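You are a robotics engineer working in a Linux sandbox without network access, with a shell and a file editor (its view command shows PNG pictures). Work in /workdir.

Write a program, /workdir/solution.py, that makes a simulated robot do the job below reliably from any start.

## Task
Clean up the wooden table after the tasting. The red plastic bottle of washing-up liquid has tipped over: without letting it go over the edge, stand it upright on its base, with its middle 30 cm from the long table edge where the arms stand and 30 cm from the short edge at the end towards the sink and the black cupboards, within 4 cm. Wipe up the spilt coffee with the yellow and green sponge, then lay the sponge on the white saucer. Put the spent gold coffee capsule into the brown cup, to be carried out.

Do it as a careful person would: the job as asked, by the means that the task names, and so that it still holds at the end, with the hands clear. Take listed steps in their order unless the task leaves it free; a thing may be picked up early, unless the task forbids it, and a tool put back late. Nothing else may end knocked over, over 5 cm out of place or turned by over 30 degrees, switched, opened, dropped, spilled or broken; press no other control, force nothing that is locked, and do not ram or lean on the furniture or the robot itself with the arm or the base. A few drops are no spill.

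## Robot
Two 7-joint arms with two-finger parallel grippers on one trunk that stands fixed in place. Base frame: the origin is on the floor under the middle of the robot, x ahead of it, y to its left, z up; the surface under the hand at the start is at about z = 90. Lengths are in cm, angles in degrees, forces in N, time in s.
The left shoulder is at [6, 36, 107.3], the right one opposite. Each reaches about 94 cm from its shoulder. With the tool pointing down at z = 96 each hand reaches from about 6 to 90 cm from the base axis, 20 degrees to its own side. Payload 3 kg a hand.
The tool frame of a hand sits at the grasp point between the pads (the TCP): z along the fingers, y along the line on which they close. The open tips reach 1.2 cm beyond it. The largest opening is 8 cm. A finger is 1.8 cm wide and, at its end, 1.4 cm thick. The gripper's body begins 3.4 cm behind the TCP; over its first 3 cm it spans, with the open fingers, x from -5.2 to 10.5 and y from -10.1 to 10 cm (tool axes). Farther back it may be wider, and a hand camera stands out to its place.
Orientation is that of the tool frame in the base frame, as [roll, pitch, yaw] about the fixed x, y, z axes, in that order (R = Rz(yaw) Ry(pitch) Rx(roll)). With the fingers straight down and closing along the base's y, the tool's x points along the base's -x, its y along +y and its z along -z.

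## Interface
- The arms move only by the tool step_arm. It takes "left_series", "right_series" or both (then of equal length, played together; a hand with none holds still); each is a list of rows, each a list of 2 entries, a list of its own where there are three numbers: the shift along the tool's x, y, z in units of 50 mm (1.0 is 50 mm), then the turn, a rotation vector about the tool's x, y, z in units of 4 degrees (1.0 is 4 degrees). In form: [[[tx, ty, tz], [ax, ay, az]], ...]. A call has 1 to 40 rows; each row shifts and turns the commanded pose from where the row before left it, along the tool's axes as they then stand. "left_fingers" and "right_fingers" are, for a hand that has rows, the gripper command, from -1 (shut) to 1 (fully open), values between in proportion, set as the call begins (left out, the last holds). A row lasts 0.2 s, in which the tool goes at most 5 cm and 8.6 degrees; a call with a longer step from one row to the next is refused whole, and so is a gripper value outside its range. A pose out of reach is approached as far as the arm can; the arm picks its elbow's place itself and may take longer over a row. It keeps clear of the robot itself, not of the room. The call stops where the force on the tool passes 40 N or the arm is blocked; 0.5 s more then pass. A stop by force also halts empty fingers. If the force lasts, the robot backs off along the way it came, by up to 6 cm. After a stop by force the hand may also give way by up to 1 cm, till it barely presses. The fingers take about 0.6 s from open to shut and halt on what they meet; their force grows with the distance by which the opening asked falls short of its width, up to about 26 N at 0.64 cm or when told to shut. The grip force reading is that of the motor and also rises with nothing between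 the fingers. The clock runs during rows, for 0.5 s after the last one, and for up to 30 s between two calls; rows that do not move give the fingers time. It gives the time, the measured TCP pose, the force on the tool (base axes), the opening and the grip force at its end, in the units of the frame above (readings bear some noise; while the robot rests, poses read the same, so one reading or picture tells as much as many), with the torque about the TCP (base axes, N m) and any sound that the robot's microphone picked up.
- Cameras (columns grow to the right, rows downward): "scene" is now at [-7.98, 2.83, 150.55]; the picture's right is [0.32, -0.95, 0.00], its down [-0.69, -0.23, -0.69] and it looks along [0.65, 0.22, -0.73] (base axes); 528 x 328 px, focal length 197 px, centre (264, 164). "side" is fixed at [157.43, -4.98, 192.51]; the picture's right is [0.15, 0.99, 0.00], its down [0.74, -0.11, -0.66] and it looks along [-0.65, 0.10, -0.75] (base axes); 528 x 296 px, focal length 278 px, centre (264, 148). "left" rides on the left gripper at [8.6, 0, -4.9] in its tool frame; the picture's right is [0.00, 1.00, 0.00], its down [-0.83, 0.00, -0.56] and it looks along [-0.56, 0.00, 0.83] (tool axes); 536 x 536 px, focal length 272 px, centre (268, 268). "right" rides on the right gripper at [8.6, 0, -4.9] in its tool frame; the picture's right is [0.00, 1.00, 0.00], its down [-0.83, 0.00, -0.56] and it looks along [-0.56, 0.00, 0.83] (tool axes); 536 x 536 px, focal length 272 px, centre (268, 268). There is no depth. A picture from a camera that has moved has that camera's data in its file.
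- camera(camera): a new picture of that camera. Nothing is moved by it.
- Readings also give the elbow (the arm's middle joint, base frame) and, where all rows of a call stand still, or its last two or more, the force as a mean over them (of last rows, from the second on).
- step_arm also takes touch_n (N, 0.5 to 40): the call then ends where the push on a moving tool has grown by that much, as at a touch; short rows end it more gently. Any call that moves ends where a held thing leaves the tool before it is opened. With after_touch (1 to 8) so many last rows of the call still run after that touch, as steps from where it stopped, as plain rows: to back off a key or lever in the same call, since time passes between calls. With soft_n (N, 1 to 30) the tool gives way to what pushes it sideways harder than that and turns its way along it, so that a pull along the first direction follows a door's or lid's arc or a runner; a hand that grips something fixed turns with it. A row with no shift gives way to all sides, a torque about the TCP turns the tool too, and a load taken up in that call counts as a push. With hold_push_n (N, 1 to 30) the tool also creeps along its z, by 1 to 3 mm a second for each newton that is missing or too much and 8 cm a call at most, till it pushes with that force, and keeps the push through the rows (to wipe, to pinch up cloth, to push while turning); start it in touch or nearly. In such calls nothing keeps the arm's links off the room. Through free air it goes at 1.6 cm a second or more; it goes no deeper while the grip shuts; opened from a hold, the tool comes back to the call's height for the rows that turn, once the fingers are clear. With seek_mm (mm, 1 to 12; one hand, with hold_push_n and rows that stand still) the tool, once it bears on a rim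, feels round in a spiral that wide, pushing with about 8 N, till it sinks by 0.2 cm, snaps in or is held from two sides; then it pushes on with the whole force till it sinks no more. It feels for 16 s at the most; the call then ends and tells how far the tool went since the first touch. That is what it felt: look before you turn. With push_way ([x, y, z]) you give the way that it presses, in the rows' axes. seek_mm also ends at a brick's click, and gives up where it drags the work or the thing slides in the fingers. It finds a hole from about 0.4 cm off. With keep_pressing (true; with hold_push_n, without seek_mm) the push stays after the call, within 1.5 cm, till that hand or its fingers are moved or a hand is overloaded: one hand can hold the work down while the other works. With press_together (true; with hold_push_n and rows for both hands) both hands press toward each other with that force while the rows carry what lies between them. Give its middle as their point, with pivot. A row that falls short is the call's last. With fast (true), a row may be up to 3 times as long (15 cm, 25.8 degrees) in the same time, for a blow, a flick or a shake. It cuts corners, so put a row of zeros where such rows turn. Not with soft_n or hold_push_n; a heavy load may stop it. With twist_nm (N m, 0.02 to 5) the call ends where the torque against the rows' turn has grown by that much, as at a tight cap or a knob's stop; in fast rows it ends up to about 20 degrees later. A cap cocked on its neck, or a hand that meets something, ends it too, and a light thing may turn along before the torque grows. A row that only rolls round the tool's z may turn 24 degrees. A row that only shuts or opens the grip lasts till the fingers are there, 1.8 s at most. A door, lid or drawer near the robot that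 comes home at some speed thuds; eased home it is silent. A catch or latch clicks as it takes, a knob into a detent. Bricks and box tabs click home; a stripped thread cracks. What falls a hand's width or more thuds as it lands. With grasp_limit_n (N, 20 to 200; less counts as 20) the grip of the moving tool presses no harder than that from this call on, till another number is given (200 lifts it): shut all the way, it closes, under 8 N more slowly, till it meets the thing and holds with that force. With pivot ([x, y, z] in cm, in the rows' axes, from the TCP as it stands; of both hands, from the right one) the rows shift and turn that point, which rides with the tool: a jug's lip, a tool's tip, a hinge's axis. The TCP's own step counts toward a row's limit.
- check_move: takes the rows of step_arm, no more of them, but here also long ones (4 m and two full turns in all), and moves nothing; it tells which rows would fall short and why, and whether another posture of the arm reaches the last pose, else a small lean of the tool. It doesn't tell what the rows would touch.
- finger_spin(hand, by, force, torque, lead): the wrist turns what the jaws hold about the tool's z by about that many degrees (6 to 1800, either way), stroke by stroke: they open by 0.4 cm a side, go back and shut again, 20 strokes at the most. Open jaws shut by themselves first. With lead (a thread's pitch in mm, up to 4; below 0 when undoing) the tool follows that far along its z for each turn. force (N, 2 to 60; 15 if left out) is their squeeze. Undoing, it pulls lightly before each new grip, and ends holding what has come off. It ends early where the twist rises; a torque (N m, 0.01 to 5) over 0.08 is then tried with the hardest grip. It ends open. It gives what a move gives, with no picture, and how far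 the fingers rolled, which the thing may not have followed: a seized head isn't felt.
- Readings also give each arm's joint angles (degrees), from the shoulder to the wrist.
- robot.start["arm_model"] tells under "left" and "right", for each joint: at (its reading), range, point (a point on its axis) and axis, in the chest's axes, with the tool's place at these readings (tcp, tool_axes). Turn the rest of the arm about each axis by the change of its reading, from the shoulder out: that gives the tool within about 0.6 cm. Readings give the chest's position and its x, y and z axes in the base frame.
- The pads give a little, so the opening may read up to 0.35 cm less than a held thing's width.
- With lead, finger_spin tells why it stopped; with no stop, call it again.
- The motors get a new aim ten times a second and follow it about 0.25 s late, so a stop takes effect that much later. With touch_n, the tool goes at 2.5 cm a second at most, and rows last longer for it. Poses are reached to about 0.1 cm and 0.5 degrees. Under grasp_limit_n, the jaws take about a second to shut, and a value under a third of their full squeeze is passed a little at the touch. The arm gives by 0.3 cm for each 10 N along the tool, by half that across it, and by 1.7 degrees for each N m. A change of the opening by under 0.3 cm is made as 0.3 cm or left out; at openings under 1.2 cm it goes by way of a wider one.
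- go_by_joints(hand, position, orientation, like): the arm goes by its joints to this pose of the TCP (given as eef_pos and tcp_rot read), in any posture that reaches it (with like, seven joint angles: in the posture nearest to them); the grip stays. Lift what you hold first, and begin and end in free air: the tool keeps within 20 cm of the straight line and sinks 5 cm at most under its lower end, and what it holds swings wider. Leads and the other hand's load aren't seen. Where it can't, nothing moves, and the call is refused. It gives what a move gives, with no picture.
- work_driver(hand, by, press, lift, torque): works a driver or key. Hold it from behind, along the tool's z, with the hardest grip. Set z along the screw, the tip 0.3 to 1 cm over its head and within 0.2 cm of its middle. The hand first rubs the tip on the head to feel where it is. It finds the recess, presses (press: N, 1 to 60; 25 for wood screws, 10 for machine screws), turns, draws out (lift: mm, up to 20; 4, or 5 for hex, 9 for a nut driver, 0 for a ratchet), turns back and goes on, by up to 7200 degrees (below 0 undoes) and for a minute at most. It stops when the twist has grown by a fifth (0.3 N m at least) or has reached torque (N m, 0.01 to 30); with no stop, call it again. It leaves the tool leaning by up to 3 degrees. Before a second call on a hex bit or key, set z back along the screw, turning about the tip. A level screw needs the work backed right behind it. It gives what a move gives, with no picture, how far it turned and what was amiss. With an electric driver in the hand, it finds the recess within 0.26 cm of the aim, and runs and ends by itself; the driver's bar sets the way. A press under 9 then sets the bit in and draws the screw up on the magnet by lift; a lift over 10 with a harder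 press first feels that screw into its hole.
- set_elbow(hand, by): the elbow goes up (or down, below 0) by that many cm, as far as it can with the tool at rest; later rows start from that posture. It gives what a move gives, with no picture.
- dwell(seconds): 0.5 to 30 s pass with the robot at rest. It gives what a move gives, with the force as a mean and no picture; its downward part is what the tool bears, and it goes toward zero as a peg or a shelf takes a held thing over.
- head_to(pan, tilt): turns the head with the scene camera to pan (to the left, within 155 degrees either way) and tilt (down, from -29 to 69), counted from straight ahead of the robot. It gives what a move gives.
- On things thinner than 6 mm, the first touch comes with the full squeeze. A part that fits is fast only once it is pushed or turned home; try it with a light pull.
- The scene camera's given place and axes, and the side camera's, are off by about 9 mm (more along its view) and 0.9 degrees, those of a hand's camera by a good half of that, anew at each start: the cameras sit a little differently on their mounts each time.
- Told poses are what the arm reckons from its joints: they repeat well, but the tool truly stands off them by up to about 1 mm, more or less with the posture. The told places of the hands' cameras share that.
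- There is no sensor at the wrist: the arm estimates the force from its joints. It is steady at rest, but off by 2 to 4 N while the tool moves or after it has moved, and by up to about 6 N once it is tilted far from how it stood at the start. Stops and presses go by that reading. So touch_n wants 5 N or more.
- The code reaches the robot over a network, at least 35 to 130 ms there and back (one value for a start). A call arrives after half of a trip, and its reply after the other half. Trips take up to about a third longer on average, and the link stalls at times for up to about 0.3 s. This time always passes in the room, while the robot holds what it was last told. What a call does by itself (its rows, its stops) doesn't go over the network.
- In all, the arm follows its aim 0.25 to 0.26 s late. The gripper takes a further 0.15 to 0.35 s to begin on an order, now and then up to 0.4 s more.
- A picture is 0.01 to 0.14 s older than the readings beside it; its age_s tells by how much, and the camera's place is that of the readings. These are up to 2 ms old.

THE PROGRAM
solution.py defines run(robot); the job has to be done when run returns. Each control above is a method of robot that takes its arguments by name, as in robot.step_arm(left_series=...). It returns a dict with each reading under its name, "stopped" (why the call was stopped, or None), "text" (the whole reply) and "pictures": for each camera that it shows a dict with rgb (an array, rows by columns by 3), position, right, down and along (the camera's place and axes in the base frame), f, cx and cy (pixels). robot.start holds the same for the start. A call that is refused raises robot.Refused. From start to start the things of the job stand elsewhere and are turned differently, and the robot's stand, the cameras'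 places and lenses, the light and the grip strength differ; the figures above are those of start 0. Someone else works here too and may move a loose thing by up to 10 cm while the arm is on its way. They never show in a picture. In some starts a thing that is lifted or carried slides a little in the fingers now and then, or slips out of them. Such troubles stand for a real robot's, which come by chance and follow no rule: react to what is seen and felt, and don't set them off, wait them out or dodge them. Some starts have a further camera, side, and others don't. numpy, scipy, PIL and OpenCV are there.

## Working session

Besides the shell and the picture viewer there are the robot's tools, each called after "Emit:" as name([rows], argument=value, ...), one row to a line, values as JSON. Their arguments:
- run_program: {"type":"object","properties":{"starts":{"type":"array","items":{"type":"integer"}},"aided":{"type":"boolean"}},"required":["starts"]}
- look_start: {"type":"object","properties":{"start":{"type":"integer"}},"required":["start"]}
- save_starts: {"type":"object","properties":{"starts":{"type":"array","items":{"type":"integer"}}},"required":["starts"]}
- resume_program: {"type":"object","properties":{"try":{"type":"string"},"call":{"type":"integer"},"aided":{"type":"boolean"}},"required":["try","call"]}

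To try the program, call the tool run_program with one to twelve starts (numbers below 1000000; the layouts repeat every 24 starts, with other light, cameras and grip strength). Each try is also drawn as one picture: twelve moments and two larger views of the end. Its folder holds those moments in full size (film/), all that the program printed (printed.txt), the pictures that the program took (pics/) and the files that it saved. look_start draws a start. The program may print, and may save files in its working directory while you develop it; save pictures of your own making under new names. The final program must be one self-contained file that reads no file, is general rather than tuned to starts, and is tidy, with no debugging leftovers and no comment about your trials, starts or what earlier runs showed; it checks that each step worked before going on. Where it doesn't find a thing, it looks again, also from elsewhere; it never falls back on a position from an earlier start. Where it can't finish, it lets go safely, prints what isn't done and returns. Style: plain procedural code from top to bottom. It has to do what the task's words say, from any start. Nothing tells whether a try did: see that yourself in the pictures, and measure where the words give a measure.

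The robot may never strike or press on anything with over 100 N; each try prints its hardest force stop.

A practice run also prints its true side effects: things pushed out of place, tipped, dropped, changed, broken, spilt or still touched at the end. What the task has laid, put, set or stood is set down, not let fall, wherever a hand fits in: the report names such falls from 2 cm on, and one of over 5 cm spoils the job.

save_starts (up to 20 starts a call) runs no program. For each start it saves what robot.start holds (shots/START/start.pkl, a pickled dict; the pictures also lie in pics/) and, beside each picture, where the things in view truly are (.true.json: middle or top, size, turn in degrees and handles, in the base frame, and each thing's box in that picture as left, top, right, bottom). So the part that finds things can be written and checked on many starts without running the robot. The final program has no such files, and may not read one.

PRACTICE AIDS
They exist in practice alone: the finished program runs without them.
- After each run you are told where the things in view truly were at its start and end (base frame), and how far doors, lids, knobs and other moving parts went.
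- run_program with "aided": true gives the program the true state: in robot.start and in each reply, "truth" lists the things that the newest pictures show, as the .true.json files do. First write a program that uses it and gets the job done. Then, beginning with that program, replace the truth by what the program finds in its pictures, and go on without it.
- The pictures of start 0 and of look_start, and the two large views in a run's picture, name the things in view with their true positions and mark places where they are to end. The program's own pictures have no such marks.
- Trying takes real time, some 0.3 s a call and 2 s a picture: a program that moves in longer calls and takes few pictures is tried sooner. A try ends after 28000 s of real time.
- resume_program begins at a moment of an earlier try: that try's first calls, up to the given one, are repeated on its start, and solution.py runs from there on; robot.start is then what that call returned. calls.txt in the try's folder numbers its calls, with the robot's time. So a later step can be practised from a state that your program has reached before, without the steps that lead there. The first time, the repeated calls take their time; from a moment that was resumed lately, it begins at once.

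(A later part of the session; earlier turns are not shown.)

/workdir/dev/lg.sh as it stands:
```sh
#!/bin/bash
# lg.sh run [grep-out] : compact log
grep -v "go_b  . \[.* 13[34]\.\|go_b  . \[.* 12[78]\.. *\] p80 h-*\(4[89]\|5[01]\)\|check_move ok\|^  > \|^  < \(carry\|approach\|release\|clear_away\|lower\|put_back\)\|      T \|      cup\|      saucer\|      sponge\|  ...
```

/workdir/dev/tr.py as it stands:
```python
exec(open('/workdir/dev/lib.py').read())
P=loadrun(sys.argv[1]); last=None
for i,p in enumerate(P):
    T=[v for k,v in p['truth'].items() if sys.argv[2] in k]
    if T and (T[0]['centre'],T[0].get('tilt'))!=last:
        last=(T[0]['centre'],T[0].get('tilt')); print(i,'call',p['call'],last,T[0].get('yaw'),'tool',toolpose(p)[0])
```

Emit:
run_program(starts=[55,58,66,68,69,70,71,73,74,76,79,83], aided=true)

```text
start 55: the program ran to its end; ended at 335 s after 159 calls; force stops 0; side effects: none; picture: runs/026_start55/film.png
truly, at the start (base frame, cm): washing-up liquid middle [49.7, -16.9, 92.5], turned -91.0 degrees; tasting table top [70.0, -7.5, 90.0], turned -90.0 degrees; sponge middle [24.7, 34.6, 91.6]; saucer middle [64.9, 10.8, 91.0], turned 91.0 degrees; coffee capsule middle [75.8, 6.9, 91.3], turned 84.0 degrees; coffee cup middle [91.5, -4.1, 92.9], turned 22.0 degrees; kitchen scale tare button middle [51.2, 27.5, 91.9], slid to -0.0 (shut 0.0, open 0.2); kitchen scale middle [59.8, 33.0, 90.9], turned -90.0 degrees; tamper middle [35.7, -17.0, 94.1], turned -90.0 degrees; server lid middle [88.3, 23.3, 101.7], turned -86.0 degrees; coffee server middle [88.2, 24.4, 96.0], turned -86.0 degrees
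truly, at the end (base frame, cm): washing-up liquid middle [50.0, -37.6, 101.2], turned -27.0 degrees; tasting table top [70.0, -7.5, 90.0], turned -90.0 degrees; sponge middle [64.7, 10.6, 92.7]; saucer middle [64.8, 10.8, 91.0], turned 91.0 degrees; coffee capsule middle [93.4, -3.6, 92.0], turned 54.0 degrees; coffee cup middle [91.5, -4.1, 92.9], turned 22.0 degrees
truly, parts that move: kitchen scale tare button slides from 0 (shut) to 2 (open) mm: -0 at the start, -0 to -0 on the way, -0 at the end
Looking again: the bottle is not in the hand.
All done.
clock 335 calls 159

start 58: the program ran to its end; ended at 271 s after 130 calls; force stops 0; side effects: none; picture: runs/026_start58/film.png
truly, at the start (base frame, cm): washing-up liquid middle [53.6, 3.1, 92.5], turned -91.0 degrees; tasting table top [70.0, 12.5, 90.0], turned -90.0 degrees; sponge middle [39.3, 36.6, 91.6]; saucer middle [59.9, 32.9, 91.0], turned 112.0 degrees; coffee capsule middle [78.4, 22.7, 91.3], turned 15.0 degrees; coffee cup middle [99.0, 15.6, 92.9], turned -157.0 degrees; tamper middle [39.6, 3.0, 94.1], turned -90.0 degrees; kitchen scale tare button middle [55.1, 47.5, 91.9], slid to -0.0 (shut 0.0, open 0.2)
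truly, at the end (base frame, cm): washing-up liquid middle [51.0, -15.3, 101.2], turned -24.0 degrees; tasting table top [70.0, 12.5, 90.0], turned -90.0 degrees; sponge middle [60.1, 32.7, 92.7]; saucer middle [59.9, 32.9, 91.0], turned 112.0 degrees; coffee capsule middle [97.7, 15.3, 92.0], turned 6.0 degrees; coffee cup middle [99.0, 15.6, 92.9], turned -157.0 degrees
truly, parts that move: kitchen scale tare button slides from 0 (shut) to 2 (open) mm: -0 at the start, -0 to -0 on the way, -0 at the end
All done.
clock 271 calls 130

start 66: the program ran to its end; ended at 268 s after 126 calls; force stops 0; side effects: none; picture: runs/026_start66/film.png
truly, at the start (base frame, cm): washing-up liquid middle [56.3, -36.9, 92.5], turned -91.0 degrees; tasting table top [70.0, -27.5, 90.0], turned -90.0 degrees; sponge middle [29.7, -4.5, 91.6]; saucer middle [63.0, -18.6, 91.0], turned -3.0 degrees; coffee capsule middle [89.2, -11.6, 91.3], turned -138.0 degrees; coffee cup middle [99.1, -28.8, 92.9], turned -94.0 degrees; kitchen scale tare button middle [57.8, 7.5, 91.9], slid to -0.0 (shut 0.0, open 0.2); kitchen scale middle [66.4, 13.0, 90.9], turned -90.0 degrees; tamper middle [42.3, -37.0, 94.1], turned -90.0 degrees; server lid middle [88.3, 3.3, 101.7], turned -86.0 degrees; coffee server middle [88.2, 4.4, 96.0], turned -86.0 degrees
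truly, at the end (base frame, cm): washing-up liquid middle [49.7, -57.8, 101.2], turned -57.0 degrees; tasting table top [70.0, -27.5, 90.0], turned -90.0 degrees; sponge middle [62.9, -18.7, 92.7]; saucer middle [63.0, -18.6, 91.0], turned -3.0 degrees; coffee capsule middle [99.0, -30.2, 92.0], turned 152.0 degrees; coffee cup middle [99.1, -28.8, 92.9], turned -94.0 degrees
truly, parts that move: kitchen scale tare button slides from 0 (shut) to 2 (open) mm: -0 at the start, -0 to -0 on the way, -0 at the end
All done.
clock 268 calls 126

start 68: the program ran to its end; ended at 251 s after 124 calls; force stops 0; side effects: none; picture: runs/026_start68/film.png
truly, at the start (base frame, cm): washing-up liquid middle [55.3, -6.9, 92.5], turned -91.0 degrees; tasting table top [70.0, 2.4, 90.0], turned -90.0 degrees; sponge middle [34.6, 40.4, 91.6]; saucer middle [52.7, 25.4, 91.0], turned -90.0 degrees; coffee capsule middle [60.1, -1.9, 91.3], turned -13.0 degrees; coffee cup middle [94.3, 14.9, 92.9], turned 100.0 degrees; kitchen scale tare button middle [56.8, 37.5, 91.9], slid to -0.0 (shut 0.0, open 0.2); tamper middle [41.3, -7.0, 94.1], turned -90.0 degrees; kitchen scale middle [65.4, 43.0, 90.9], turned -90.0 degrees; coffee bag middle [89.2, -13.1, 99.2], turned -109.0 degrees; server lid middle [88.3, 33.3, 101.7], turned -86.0 degrees
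truly, at the end (base frame, cm): washing-up liquid middle [49.9, -27.6, 101.2], turned -22.0 degrees; tasting table top [70.0, 2.4, 90.0], turned -90.0 degrees; sponge middle [52.8, 25.2, 92.7]; saucer middle [52.7, 25.4, 91.0], turned -90.0 degrees; coffee capsule middle [94.7, 16.3, 92.0], turned 47.0 degrees; coffee cup middle [94.3, 14.9, 92.9], turned 100.0 degrees
truly, parts that move: kitchen scale tare button slides from 0 (shut) to 2 (open) mm: -0 at the start, -0 to -0 on the way, -0 at the end
All done.
clock 251 calls 124

start 69: the program ran to its end; ended at 253 s after 125 calls; force stops 0; side effects: none; picture: runs/026_start69/film.png
truly, at the start (base frame, cm): washing-up liquid middle [59.4, 3.1, 92.5], turned -91.0 degrees; tasting table top [75.0, 12.4, 90.0], turned -90.0 degrees; sponge middle [36.4, 36.6, 91.6]; saucer middle [66.3, 20.1, 91.0], turned -22.0 degrees; coffee capsule middle [76.7, 4.7, 91.3], turned -26.0 degrees; coffee cup middle [95.2, 26.9, 92.9], turned 179.0 degrees; kitchen scale tare button middle [60.9, 47.5, 91.9], slid to -0.0 (shut 0.0, open 0.2); tamper middle [45.4, 3.0, 94.1], turned -90.0 degrees; kitchen scale middle [69.5, 53.0, 90.9], turned -90.0 degrees
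truly, at the end (base frame, cm): washing-up liquid middle [54.9, -17.8, 101.2], turned -14.0 degrees; tasting table top [75.0, 12.4, 90.0], turned -90.0 degrees; sponge middle [66.1, 20.0, 92.7]; saucer middle [66.3, 20.1, 91.0], turned -22.0 degrees; coffee capsule middle [94.2, 27.2, 92.0], turned 30.0 degrees; coffee cup middle [95.2, 26.9, 92.9], turned 179.0 degrees
truly, parts that move: kitchen scale tare button slides from 0 (shut) to 2 (open) mm: -0 at the start, -0 to -0 on the way, -0 at the end
All done.
clock 253 calls 125

start 70: the program ran to its end; ended at 252 s after 124 calls; force stops 0; side effects: none; picture: runs/026_start70/film.png
truly, at the start (base frame, cm): washing-up liquid middle [55.9, -6.9, 92.5], turned -91.0 degrees; tasting table top [70.0, 2.4, 90.0], turned -90.0 degrees; sponge middle [44.2, 52.4, 91.6]; saucer middle [55.9, 11.7, 91.0], turned -28.0 degrees; coffee capsule middle [74.5, -12.4, 91.3], turned 116.0 degrees; coffee cup middle [92.3, 10.1, 92.9], turned 6.0 degrees; tamper middle [41.9, -7.0, 94.1], turned -90.0 degrees; coffee bag middle [89.2, -13.1, 99.2], turned -109.0 degrees; kitchen scale tare button middle [57.4, 37.5, 91.9], slid to -0.0 (shut 0.0, open 0.2); kitchen scale middle [66.0, 43.0, 90.9], turned -90.0 degrees
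truly, at the end (base frame, cm): washing-up liquid middle [50.0, -27.5, 101.2], turned -22.0 degrees; tasting table top [70.0, 2.4, 90.0], turned -90.0 degrees; sponge middle [55.9, 11.4, 92.7]; saucer middle [55.9, 11.7, 91.0], turned -28.0 degrees; coffee capsule middle [93.3, 10.4, 92.0], turned 155.0 degrees; coffee cup middle [92.3, 10.1, 92.9], turned 6.0 degrees
truly, parts that move: kitchen scale tare button slides from 0 (shut) to 2 (open) mm: -0 at the start, -0 to -0 on the way, -0 at the end
All done.
clock 252 calls 124

start 71: the program ran to its end; ended at 246 s after 123 calls; force stops 0; side effects: none; picture: runs/026_start71/film.png
truly, at the start (base frame, cm): washing-up liquid middle [50.0, 13.1, 92.5], turned -91.0 degrees; tasting table top [70.0, 22.5, 90.0], turned -90.0 degrees; sponge middle [35.3, 72.0, 91.6]; saucer middle [64.8, 43.6, 91.0], turned 170.0 degrees; coffee capsule middle [65.4, 14.2, 91.3], turned -23.0 degrees; coffee cup middle [100.3, 29.7, 92.9], turned 116.0 degrees; tamper middle [36.0, 13.0, 94.1], turned -90.0 degrees
truly, at the end (base frame, cm): washing-up liquid middle [49.9, -8.3, 101.2], turned -8.0 degrees; tasting table top [70.0, 22.5, 90.0], turned -90.0 degrees; sponge middle [65.0, 43.5, 92.7]; saucer middle [64.8, 43.6, 91.0], turned 170.0 degrees; coffee capsule middle [100.6, 30.8, 92.0], turned -6.0 degrees; coffee cup middle [100.3, 29.7, 92.9], turned 116.0 degrees; kitchen scale tare button middle [51.5, 57.5, 91.9], slid to -0.0 (shut 0.0, open 0.2)
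truly, parts that move: kitchen scale tare button slides from 0 (shut) to 2 (open) mm: -0 at the start, -0 to -0 on the way, -0 at the end
All done.
clock 246 calls 123

start 73: the program ran to its end; ended at 315 s after 159 calls; force stops 0; side effects: none; picture: runs/026_start73/film.png
truly, at the start (base frame, cm): washing-up liquid middle [45.9, 6.8, 92.5], turned -91.0 degrees; tasting table top [70.0, 12.4, 90.0], turned -90.0 degrees; sponge middle [29.7, 57.1, 91.6]; saucer middle [55.2, 33.2, 91.0], turned -118.0 degrees; coffee capsule middle [62.1, 15.3, 91.3], turned -116.0 degrees; coffee cup middle [96.0, 21.3, 92.9], turned -142.0 degrees; kitchen scale tare button middle [47.4, 51.2, 91.9], slid to -0.0 (shut 0.0, open 0.2); tamper middle [31.9, 6.7, 94.1], turned -90.0 degrees; kitchen scale middle [56.0, 56.7, 90.9], turned -90.0 degrees
truly, at the end (base frame, cm): washing-up liquid middle [49.8, -18.6, 101.2], turned -15.0 degrees; tasting table top [70.0, 12.4, 90.0], turned -90.0 degrees; sponge middle [55.1, 33.1, 92.7]; saucer middle [55.2, 33.2, 91.0], turned -118.0 degrees; coffee capsule middle [95.5, 20.3, 92.0], turned -100.0 degrees; coffee cup middle [96.0, 21.3, 92.9], turned -142.0 degrees; kitchen scale tare button middle [47.4, 51.2, 91.9], slid to -0.0 (shut 0.0, open 0.2)
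truly, parts that move: kitchen scale tare button slides from 0 (shut) to 2 (open) mm: -0 at the start, -0 to -0 on the way, -0 at the end
Looking again: the bottle is not in the hand.
All done.
clock 315 calls 159

start 74: the program ran to its end; ended at 728 s after 423 calls; force stops 0; side effects: none; picture: runs/026_start74/film.png
truly, at the start (base frame, cm): washing-up liquid middle [50.9, 2.0, 92.5], turned -91.0 degrees; tasting table top [75.0, 7.4, 90.0], turned -90.0 degrees; sponge middle [34.9, 53.4, 91.6]; saucer middle [65.4, 18.9, 91.0], turned 82.0 degrees; coffee capsule middle [95.7, 21.8, 91.3], turned -72.0 degrees; coffee cup middle [91.2, 7.2, 92.9], turned -164.0 degrees; kitchen scale tare button middle [52.4, 46.4, 91.9], slid to -0.0 (shut 0.0, open 0.2); tamper middle [36.9, 1.9, 94.1], turned -90.0 degrees
truly, at the end (base frame, cm): washing-up liquid middle [54.7, -22.6, 101.2], turned -21.0 degrees; tasting table top [75.0, 7.4, 90.0], turned -90.0 degrees; sponge middle [65.1, 18.9, 92.7]; saucer middle [65.4, 18.9, 91.0], turned 82.0 degrees; coffee capsule middle [102.2, 14.7, 91.3], turned -74.0 degrees; coffee cup middle [91.2, 7.2, 92.9], turned -164.0 degrees
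truly, parts that move: kitchen scale tare button slides from 0 (shut) to 2 (open) mm: -0 at the start, -0 to -0 on the way, -0 at the end
Looking again: the bottle did not come to rest where it should.
Looking again: the bottle did not come to rest where it should.
Looking again: the capsule is not in the hand.
Looking again: there is no room to take hold of the capsule.
Looking again: there is no room to take hold of the capsule.
Looking again: there is no room to take hold of the capsule.
Looking again: there is no room to take hold of the capsule.
Looking again: there is no room to take hold of the capsule.
Looking again: there is no room to take hold of the capsule.
Looking again: there is no room to take hold of the capsule.
Looking again: there is no room to take hold of the capsule.
Looking again: there is no room to take hold of the capsule.
Looking again: there is no room to take hold of the capsule.
Looking again: there is no room to take hold of the capsule.
Looking again: there is no room to take hold of the capsule.
Looking again: there is no room to take hold of the capsule.
Looking again: there is no room to take hold of the capsule.
Looking again: there is no room to take hold of the capsule.
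Not done: the capsule is beyond the hand that reaches the cup; the capsule is not in the cup.
clock 728 calls 423

start 76: the program ran to its end; ended at 256 s after 124 calls; force stops 0; side effects: none; picture: runs/026_start76/film.png
truly, at the start (base frame, cm): washing-up liquid middle [55.2, 3.1, 92.5], turned -91.0 degrees; tasting table top [70.0, 12.4, 90.0], turned -90.0 degrees; sponge middle [42.7, 41.2, 91.6]; saucer middle [62.8, 22.6, 91.0], turned -54.0 degrees; coffee capsule middle [71.4, 39.4, 91.3], turned -38.0 degrees; coffee cup middle [91.0, 17.8, 92.9], turned 123.0 degrees; tamper middle [41.2, 3.0, 94.1], turned -90.0 degrees; coffee bag middle [89.2, -3.1, 99.2], turned -109.0 degrees; kitchen scale tare button middle [56.7, 47.5, 91.9], slid to -0.0 (shut 0.0, open 0.2)
truly, at the end (base frame, cm): washing-up liquid middle [49.9, -17.9, 101.2], turned -10.0 degrees; tasting table top [70.0, 12.4, 90.0], turned -90.0 degrees; sponge middle [62.7, 22.4, 92.7]; saucer middle [62.8, 22.6, 91.0], turned -54.0 degrees; coffee capsule middle [90.4, 18.9, 92.0], turned -124.0 degrees; coffee cup middle [91.0, 17.8, 92.9], turned 123.0 degrees
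truly, parts that move: kitchen scale tare button slides from 0 (shut) to 2 (open) mm: -0 at the start, -0 to -0 on the way, -0 at the end
All done.
clock 256 calls 124

start 79: the program ran to its end; ended at 276 s after 127 calls; force stops 0; side effects: none; picture: runs/026_start79/film.png
truly, at the start (base frame, cm): washing-up liquid middle [49.7, -16.9, 92.5], turned -91.0 degrees; tasting table top [70.0, -7.5, 90.0], turned -90.0 degrees; sponge middle [24.7, 34.6, 91.6]; saucer middle [64.9, 10.8, 91.0], turned 91.0 degrees; coffee capsule middle [75.8, 6.9, 91.3], turned 84.0 degrees; coffee cup middle [91.5, -4.1, 92.9], turned 22.0 degrees; kitchen scale tare button middle [51.2, 27.5, 91.9], slid to -0.0 (shut 0.0, open 0.2); server lid middle [88.3, 23.3, 101.7], turned -86.0 degrees; kitchen scale middle [59.8, 33.0, 90.9], turned -90.0 degrees; coffee bag middle [89.2, -23.1, 99.2], turned -109.0 degrees; coffee server middle [88.2, 24.4, 96.0], turned -86.0 degrees; tamper middle [35.7, -17.0, 94.1], turned -90.0 degrees
truly, at the end (base frame, cm): washing-up liquid middle [49.9, -37.9, 101.2], turned -39.0 degrees; tasting table top [70.0, -7.5, 90.0], turned -90.0 degrees; sponge middle [64.8, 10.7, 92.7]; saucer middle [64.9, 10.8, 91.0], turned 91.0 degrees; coffee capsule middle [93.3, -3.5, 92.0], turned 68.0 degrees; coffee cup middle [91.5, -4.1, 92.9], turned 23.0 degrees
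truly, parts that move: kitchen scale tare button slides from 0 (shut) to 2 (open) mm: -0 at the start, -0 to -0 on the way, -0 at the end
All done.
clock 276 calls 127

start 83: the program ran to its end; ended at 467 s after 219 calls; force stops 0; side effects: none; picture: runs/026_start83/film.png
truly, at the start (base frame, cm): washing-up liquid middle [57.3, 0.2, 92.5], turned -106.0 degrees; tasting table top [80.0, 7.4, 90.0], turned -90.0 degrees; sponge middle [44.0, 61.5, 91.6]; saucer middle [68.7, 8.3, 91.0], turned 156.0 degrees; coffee capsule middle [89.5, -7.4, 91.3], turned 61.0 degrees; coffee cup middle [96.8, 9.2, 92.9], turned -157.0 degrees; kitchen scale tare button middle [57.4, 45.7, 91.9], slid to -0.0 (shut 0.0, open 0.2); tamper middle [42.0, 1.2, 94.1], turned -90.0 degrees
truly, at the end (base frame, cm): washing-up liquid middle [59.8, -23.0, 101.2], turned 156.0 degrees; tasting table top [80.0, 7.4, 90.0], turned -90.0 degrees; sponge middle [69.8, 10.9, 92.7]; saucer middle [69.5, 11.0, 91.0], turned 138.0 degrees; coffee capsule middle [95.8, 8.7, 92.0], turned 96.0 degrees; coffee cup middle [96.8, 9.2, 92.9], turned -157.0 degrees
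truly, parts that move: kitchen scale tare button slides from 0 (shut) to 2 (open) mm: -0 at the start, -0 to -0 on the way, -0 at the end
Looking again: the bottle is not in the hand.
Looking again: the bottle is not in the hand.
All done.
clock 467 calls 219
```

```bash
cd /workdir; dev/lg.sh 026_start74 | sed -n '1,/capsule is not in the hand/p' | grep -v "make_way\|go_b" | cut -c1-150 | head -120; python3 dev/tr.py 026_start74 wash; python3 dev/tr.py 026_start74 caps
```

```text
 pics 0 1 2 3 4 5
 bottle [39.7 2. 92.5] x[1.0, -0.01, -0.0] z[0.0, -0.0, 1.0]
 coffee 58.2 in_cup False goal [ 54.8 -22.9 90. ]
18 t38 series=22 r [ 46.7 1.9 101.5] p90 h-1 w8.0 g0.0 F[0.5 0.4 0.4] 
 pics 6
 fit bottle agreed 40.3 of 56.9
 < look_closer 0.0s bottle [39.7 2. 92.5] shift [-0.05, -0.04, 0.0]
20 t43 series=19 touch=7 r [46.6 2. 92.5] p90 h-1 w8.0 g0.0 F[-1.4 0.9 1.4] 
21 t45 series=5 fingers=-1.0 r [46.6 2. 92.5] p90 h0 w7.1 g42.3 F[-0.8 0.7 0.9] 
22 t47 series=5 fingers=1.0 r [46.6 2. 92.5] p90 h0 w8.0 g0.1 F[-0.9 0.6 0.9] 
23 t49 series=7 touch=10 r [49.8 1.8 92.4] p90 h-1 w8.0 g0.1 F[-0.8 1.8 0.2] 
24 t51 series=5 fingers=-1.0 r [49.8 1.8 92.5] p90 h-1 w7.7 g42.2 F[-0.9 1.2 0.2] 
25 t52 series=5 r [51.1 1.9 95.5] p90 h-1 w7.7 g41.3 F[-0.7 0.7 -5.6] 
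 pics 7
 in hand [-10.1 -0. -0.1] swing -0.3
 < bottle_has_swung 0.1s False grip [-10.1 -0. -0. ] swing 0.1 base [41. 2. 95.5] up[1.0, -0.01, -0.001]
28 t62 series=40 r [ 57.5 -12. 99.9] p56 h151 w7.7 g41.9 F[ 1.1 3.4 -3.6] 
29 t67 series=21 r [ 54.9 -22.8 102.8] p-0 h75 w7.7 g42.3 F[3.9 4.2 8.7] 
 pics 8
 in hand [-11.5 -0. 0.6] swing 3.1
 < bottle_has_swung 0.1s False grip [-11.5 -0. 0.6] swing 3.1 base [ 55. -22.3 91.3] up[-0.014, -0.052, 0.999]
31 t68 series=11 touch=6 r [ 54.9 -22.8 102.8] p-0 h75 w7.7 g42.3 F[ 3.7 4. -0.1] STOP in row 3 (right hand): touch 
32 t70 series=5 fingers=1.0 r [ 54.8 -22.8 102.8] p-0 h75 w8.0 g0.0 F[ 3.2 3.8 -0.5] 
33 t72 series=10 r [ 52.4 -31.5 102.8] p-0 h75 w8.0 g0.0 F[ 1.6 4.3 -1.3] 
34 t78 series=21 r [ 52.5 -31.4 128.1] p0 h75 w8.0 g0.0 F[ 2.8 4.4 -1.7] 
 pics 9 10 11 12 13 14
 bottle [ 53. -29.9 90. ] x[0.0, 0.0, 1.0] z[-0.36, -0.93, 0.0]
 coffee 56.5 in_cup False goal [ 54.8 -22.9 90. ]
52 t112 series=22 r [ 53. -30. 119.5] p90 h7 w8.0 g0.0 F[-1.2 -0.5 1.1] 
 pics 15
 fit bottle agreed 32.0 of 32.4
 < look_closer 0.0s bottle [ 53. -29.9 90. ] shift [0.1, -0.06, 0.0]
54 t116 series=20 touch=7 r [ 53. -29.9 110.4] p90 h5 w8.0 g0.1 F[-0.8 0.7 1.4] 
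55 t119 series=5 fingers=-1.0 r [ 53. -29.9 110.4] p90 h5 w3.0 g42.5 F[-0.9 1.1 1.5] 
56 t120 series=4 r [ 53. -29.9 112.8] p90 h5 w3.0 g42.0 F[-1.4 0.4 -5.7] 
58 t126 series=22 r [ 54.8 -22.7 112.8] p90 h5 w1.7 g42.1 F[-2.2 -0.6 0.3] 
59 t127 series=11 touch=6 r [ 54.8 -22.8 112.7] p90 h5 w1.7 g42.2 F[-0.9 0.5 0.3] STOP in row 3 (right hand): touch 
 ! lower_to_touch the bottle did not come to rest where it should
 ! move_standing_bottle the bottle did not come to rest where it should
60 t128 series=1 r [ 54.8 -22.8 112.7] p90 h5 w1.7 g41.8 F[-1. 0.7 0.3] 
62 t133 series=22 r [ 53. -29.8 112.7] p90 h5 w1.7 g42.2 F[-0.5 1.6 0.3] 
63 t134 series=40 touch=6 r [ 53. -29.8 112.7] p90 h5 w1.7 g42.4 F[-1. 0.4 0.4] STOP in row 2 (right hand): touch 
64 t136 series=5 fingers=0.18 r [ 53.1 -29.9 112.7] p90 h5 w4.7 g0.1 F[-1.5 0. 0. ] 
65 t139 series=10 r [ 53. -29.8 121.7] p90 h5 w4.7 g0.2 F[-1.7 -0.5 0.3] 
66 t144 series=21 r [ 53. -29.9 128.1] p90 h5 w4.7 g0.0 F[-0.7 0.8 -1.6] 
67 t146 series=5 fingers=1.0 r [ 53. -29.9 128.1] p90 h5 w8.0 g0.1 F[-0.7 0.9 -1.5] 
 pics 16 17 18
 pics 19 20 21
 bottle [ 52.9 -29.6 90. ] x[0.0, 0.0, 1.0] z[-0.37, -0.93, 0.0]
 coffee 56.8 in_cup False goal [ 54.8 -22.9 90. ]
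85 t174 series=22 r [ 52.8 -29.8 119.3] p90 h8 w8.0 g0.1 F[-0.1 -0.2 1.1] 
 pics 22
 fit bottle agreed 31.3 of 32.1
 < look_closer 0.0s bottle [ 53. -29.7 90. ] shift [0.04, -0.05, 0.0]
87 t179 series=20 touch=7 r [ 53.1 -29.7 110.5] p90 h5 w8.0 g0.1 F[-0.8 0.5 0.9] 
88 t181 series=5 fingers=-1.0 r [ 53.1 -29.7 110.5] p90 h5 w3.0 g42.2 F[-1.1 0. 0.8] 
89 t183 series=4 r [ 53.1 -29.7 112.9] p90 h5 w1.7 g41.8 F[-1. 1. 2.1] 
91 t188 series=22 r [ 54.9 -22.9 112.8] p90 h3 w1.7 g42.1 F[-1.4 -2. 4.3] 
92 t190 series=11 touch=6 r [ 54.9 -22.9 112.8] p90 h4 w1.7 g41.9 F[-0.6 -0.1 1.6] STOP in row 3 (right hand): touch 
 ! lower_to_touch the bottle did not come to rest where it should
 ! move_standing_bottle the bottle did not come to rest where it should
93 t190 series=1 r [ 54.9 -22.8 112.8] p90 h5 w1.7 g42.3 F[-0.9 -0.7 1.5] 
95 t196 series=22 r [ 53. -29.6 112.8] p90 h6 w1.7 g42.1 F[-1.4 2.2 0.3] 
96 t197 series=40 touch=6 r [ 53. -29.6 112.8] p90 h6 w1.7 g42.6 F[-0.8 0.9 0.5] STOP in row 2 (right hand): touch 
97 t199 series=5 fingers=0.18 r [ 53. -29.7 112.8] p90 h6 w4.7 g0.0 F[-0.8 0.7 0.5] 
98 t201 series=9 r [ 53. -29.6 121.8] p90 h5 w4.7 g0.0 F[-0.3 -0.4 -0.7] 
99 t206 series=21 r [ 53. -29.8 127.8] p90 h6 w4.7 g0.1 F[-0.6 0.1 -0.9] 
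100 t208 series=5 fingers=1.0 r [ 53. -29.8 127.8] p90 h6 w8.0 g0.0 F[-0.7 0.1 -0.9] 
 pics 23 24 25 26 27 28
 bottle [ 52.8 -29.1 90. ] x[0.0, 0.0, 1.0] z[-0.32, -0.95, 0.0]
 coffee 56.2 in_cup False goal [ 54.8 -22.9 90. ]
118 t239 series=22 r [ 52.8 -29.1 119.4] p90 h-82 w8.0 g0.0 F[0. 0.1 1.2] 
 pics 29
 fit bottle agreed 32.5 of 32.5
 < look_closer 0.0s bottle [ 52.8 -29.5 90. ] shift [-0.01, -0.38, 0.0]
120 t243 series=20 touch=7 r [ 52.8 -29.5 110.5] p90 h-82 w8.0 g0.0 F[0. 0.3 1.1] 
121 t246 series=5 fingers=-1.0 r [ 52.8 -29.5 110.5] p90 h-82 w3.0 g42.6 F[0.3 0.2 1.7] 
122 t247 series=4 r [ 52.8 -29.6 112.8] p90 h-82 w3.0 g41.8 F[-1.3 0.3 -5.5] 
124 t252 series=22 r [ 54.6 -22.9 112.7] p90 h-82 w3.0 g42.4 F[-0.2 0.5 -5.5] 
125 t255 series=11 touch=6 r [ 54.7 -22.9 110.5] p90 h-82 w3.0 g42.7 F[-0.2 0.5 -4. ] STOP in row 9 (right hand): touch 
126 t257 series=5 fingers=0.5 r [ 54.7 -22.9 110.5] p90 h-82 w6.0 g0.1 F[-0.7 0.3 1.1] 
127 t259 series=7 r [ 54.7 -22.9 116.6] p90 h-82 w6.0 g0.1 F[-2.1 0.2 -0.9] 
 < move_standing_bottle 0.5s 
128 t264 series=21 r [ 54.7 -22.8 127.8] p90 h-82 w6.0 g0.1 F[-0.3 1. -0.5] 
129 t266 series=5 fingers=1.0 r [ 54.7 -22.8 127.9] p90 h-82 w8.0 g0.1 F[0. 0.6 0.4] 
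 pics 30 31 32
 pics 33 34 35
 bottle [ 54.7 -22.7 90. ] x[0.0, 0.0, 1.0] z[-0.37, -0.93, 0.0]
 coffee 57.5 in_cup False goal [ 54.8 -22.9 90. ]
147 t296 series=22 l [ 35. 53.2 101.2] p90 h55 w8.0 g0.1 F[-0.8 -0.9 0.3] 
 pics 36
 fit sponge agreed 25.6 of 25.6
 < look_closer 0.0s sponge [35. 53.6 93.2] shift [0.1, 0.33, 0.0]
149 t297 series=5 fingers=0.95 l [ 35. 53.2 101.2] p90 h55 w8.0 g0.1 F[-0.8 -0.8 0.1] 
150 t302 series=20 touch=7 l [35. 53.7 92.3] p90 h56 w8.0 g0.0 F[-0.2 -1.2 1. ] 
151 t304 series=5 fingers=0.05 l [35. 53.7 92.3] p90 h56 w4.3 g6.6 F[ 0.9 -1.9 2.5] 
152 t305 series=4 l [35. 53.7 94.6] p90 h56 w5.7 g3.0 F[ 1.9 0.2 -0.1] 
154 t311 series=22 l [45.6 9.9 94.7] p90 h30 w4.3 g6.6 F[-0.8 0. 0.9] 
155 t314 series=11 touch=6 l [45.6 10. 92.2] p89 h30 w4.3 g6.7 F[ 1.8 -0.5 3.4] STOP in row 10 (left hand): touch 
156 t322 series=40 hold_=6 l [45.4 20.9 91.9] p90 h30 w4.3 g6.7 F[ 1.6 -5.2 5.7] 
157 t324 series=5 hold_=6 l [42.5 26. 91.9] p90 h30 w4.3 g6.4 F[ 3.7 -3.7 4.2] 
158 t325 series=3 l [42.4 26.1 94. ] p90 h30 w4.3 g6.2 F[-0.4 -0.5 -0.3] 
160 t330 series=22 l [31.3 14.6 99. ] p58 h15 w4.3 g6.2 F[1.1 0.3 1.2] 
 pics 37
 < wipe 0.9s coffee 0.0
163 t336 series=22 l [61.4 18.2 97.9] p89 h16 w4.3 g6.3 F[-0.4 -0.4 0.4] 
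 pics 38
 fit saucer agreed 21.0 of 21.2
 < look_closer 0.0s saucer [65.2 19.1 92.3] shift [-0.08, -0.02, -0.0]
165 t337 series=2 l [65.2 19. 97.8] p90 h15 w4.3 g6.4 F[ 0.8 -0.7 -0.3] 
166 t341 series=17 touch=6 l [65.3 19. 92.7] p90 h15 w4.3 g6.7 F[ 1.5 -1.8 2. ] STOP in row 17 (left hand): touch 
167 t344 series=5 fingers=0.79 l [65.3 19.1 92.7] p90 h15 w7.2 g0.1 F[ 1.3 -1. 0.5] 
168 t346 series=7 l [65.3 19.1 98.6] p90 h15 w7.2 g0.1 F[ 1.3 -1.5 -1.1] 
169 t351 series=21 l [ 65.4 19.1 127.9] p90 h15 w7.2 g0.0 F[ 1.1 -0.7 1.3] 
170 t353 series=5 fingers=1.0 l [ 65.3 19.1 127.9] p90 h15 w8.0 g0.1 F[ 0.8 -1.1 2.3] 
 pics 39 40 41
 pics 42 43 44
 bottle [ 54.6 -22.6 90. ] x[-0.0, 0.0, 1.0] z[-0.3, -0.95, 0.0]
 coffee 0.0 in_cup False goal [ 54.8 -22.9 90. ]
188 t384 series=22 l [89.4 22.1 98.7] p48 h-3 w8.0 g0.1 F[1. 2.4 2.7] 
0 call 3 ([50.9, 2.0, 92.5], 90) -91.0 tool [ 35.9   29.95 134.05]
7 call 26 ([52.2, 1.8, 95.5], 90) -91.0 tool [51.1   1.82 95.52]
8 call 30 ([54.9, -23.2, 101.4], 6) -16.0 tool [ 54.91 -22.91 102.78]
9 call 37 ([52.9, -29.9, 101.2], 0) -22.0 tool [ 35.86  30.17 134.06]
16 call 70 ([52.9, -29.5, 101.2], 0) -22.0 tool [ 32.91  40.14 133.99]
23 call 103 ([52.8, -29.3, 101.2], 0) -21.0 tool [ 40.92  20.19 133.98]
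30 call 132 ([54.7, -22.6, 101.2], 0) -21.0 tool [ 35.91  30.16 134.09]
0 call 3 ([95.7, 21.8, 91.3], 0) -72.0 tool [ 35.9   29.95 134.05]
46 call 201 ([102.2, 14.7, 91.3], 0) -74.0 tool [ 32.89  40.17 134.02]
```

```bash
cd /workdir; dev/lg.sh 026_start58 | sed -n '/pics 7/,/coffee/p' | cut -c1-150;  python3 dev/tr.py 026_start58 wash; echo; python3 dev/tr.py 026_start83 wash;  python3 dev/tr.py 026_start83 sauc; grep -B6 "dwel" runs/026_start83/log.txt | grep -v "^  [<>!]\|check_move" | sed 's/  */ /g; s/ step//; s/grasp=200//' | cut -c1-170
```

```text
 pics 7
 in hand [-9.6 0. 2.6] swing 15.7
 < bottle_has_swung 0.1s True grip [-9.6 0. 2.6] swing 15.7 base [44. 3.3 93.1] up[0.962, -0.018, 0.272]
28 t61 series=40 r [54.3 -8.3 99.9] p70 h155 w7.7 g22.0 F[ 0.9 0.4 -7.7] 
29 t67 series=22 r [ 49.8 -17.7 102.3] p16 h82 w7.8 g21.5 F[3.1 0.2 1.5] 
 pics 8
 in hand [-11. 0. 1.3] swing 9.0
 < bottle_has_swung 0.1s True grip [-11. 0. 1.3] swing 9.0 base [ 49.6 -19.5 91.4] up[0.014, 0.122, 0.992]
32 t72 series=22 r [ 49.8 -17.4 103.2] p9 h83 w7.8 g21.5 F[ 0.1 0. -8.7] 
 pics 9
 in hand [-10.7 0. 1.1] swing 13.5
 < bottle_has_swung 0.1s True grip [-10.7 0. 1.1] swing 13.5 base [ 49.6 -18. 92.4] up[0.002, -0.077, 0.997]
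35 t78 series=22 r [ 49.9 -16.2 103. ] p13 h83 w7.8 g21.7 F[-1.6 -1.8 -8.8] 
 pics 10
 in hand [-10.3 0. 2.2] swing 20.6
 < bottle_has_swung 0.5s True grip [-10.3 0. 2.2] swing 20.6 base [ 49.9 -16.5 92.5] up[-0.017, -0.125, 0.992]
37 t80 series=12 touch=6 r [ 49.9 -16.1 102.3] p13 h83 w7.8 g21.3 F[-1.1 -0.7 -6.7] STOP in row 5 (right hand): touch 
38 t82 series=5 fingers=1.0 r [ 50. -16.2 102.3] p13 h83 w8.0 g0.0 F[ 0.6 -0.5 -0.9] 
39 t84 series=10 r [ 48.7 -25.2 102.3] p13 h83 w8.0 g0.1 F[-0.4 -0.2 -1.7] 
40 t89 series=21 r [ 48.7 -25.2 128.1] p13 h83 w8.0 g0.1 F[ 0.4 -1.5 -3.9] 
 pics 11 12 13 14 15 16
55 t115 go_b r [ 28. -62. 128.] p80 h-50 w8.0 g0.0 F[ 1.5 -0.8 0.8] 
 bottle [ 50.7 -15.1 90. ] x[0.0, 0.0, 1.0] z[-0.43, -0.9, 0.0]
 coffee 58.2 in_cup False goal [ 49.7 -17.8 90. ]
0 call 3 ([53.6, 3.1, 92.5], 90) -91.0 tool [ 36.03  35.17 134.06]
7 call 26 ([54.8, 3.2, 95.9], 71) -91.0 tool [53.41  3.24 95.72]
8 call 30 ([49.9, -16.9, 101.5], 6) -10.0 tool [ 49.69 -17.7  102.3 ]
9 call 33 ([49.9, -16.5, 102.4], 10) -9.0 tool [ 49.66 -17.36 103.13]
10 call 36 ([50.0, -15.4, 102.2], 7) -9.0 tool [ 49.83 -16.17 102.97]
11 call 43 ([51.0, -15.3, 101.2], 0) -24.0 tool [ 36.06  35.11 134.05]

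0 call 3 ([57.3, 0.2, 92.5], 90) -106.0 tool [ 36.07  29.34 134.07]
14 call 57 ([58.6, -0.2, 95.5], 90) -106.0 tool [57.24  0.16 95.59]
15 call 66 ([65.4, -0.9, 92.5], 90) -112.0 tool [ 33.04  40.17 134.05]
22 call 95 ([64.6, -1.2, 92.5], 90) -111.0 tool [ 41.07  20.06 134.06]
29 call 118 ([63.3, -0.8, 95.5], 90) -111.0 tool [64.35 -1.21 95.4 ]
30 call 122 ([59.9, -22.9, 103.1], 4) 158.0 tool [ 59.76 -23.   102.29]
31 call 125 ([59.8, -22.9, 103.8], 1) 159.0 tool [ 59.64 -23.06 102.97]
32 call 132 ([59.8, -23.0, 101.2], 0) 156.0 tool [ 36.    30.11 134.03]
0 call 3 ([68.7, 8.3, 91.0], 0) 156.0 tool [ 36.07  29.34 134.07]
15 call 66 ([69.5, 11.0, 91.0], 0) 138.0 tool [ 33.04  40.17 134.05]
83 t189 series=19 touch=7 r [69.3 -2.5 92.5] p90 h158 w8.0 g0.1 F[-0.8 0.2 0.4] 
84 t191 series=5 fingers=-1.0  r [69.3 -2.5 92.5] p90 h158 w7.1 g39.2 F[-0.3 0.5 0.1] 
85 t192 series=5 fingers=1.0  r [69.3 -2.5 92.5] p90 h158 w8.0 g0.1 F[-0.7 0.2 0. ] 
86 t194 series=5 touch=10 r [67.3 -1.8 92.5] p90 h158 w8.0 g0.0 F[-0.7 0.2 -1. ] 
87 t196 series=5 fingers=-1.0  r [67.3 -1.8 92.5] p90 h158 w7.6 g38.9 F[-1. 0.2 -1. ] 
88 t198 series=5 r [66.1 -1.3 95.8] p90 h158 w7.7 g0.0 F[-1.6 1.2 1.6] 
89 t199 dwel secon=1 r [66.1 -1.2 96.2] p90 h157 w0.0 g30.6 F[-2.4 -0.1 10.2] 
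```

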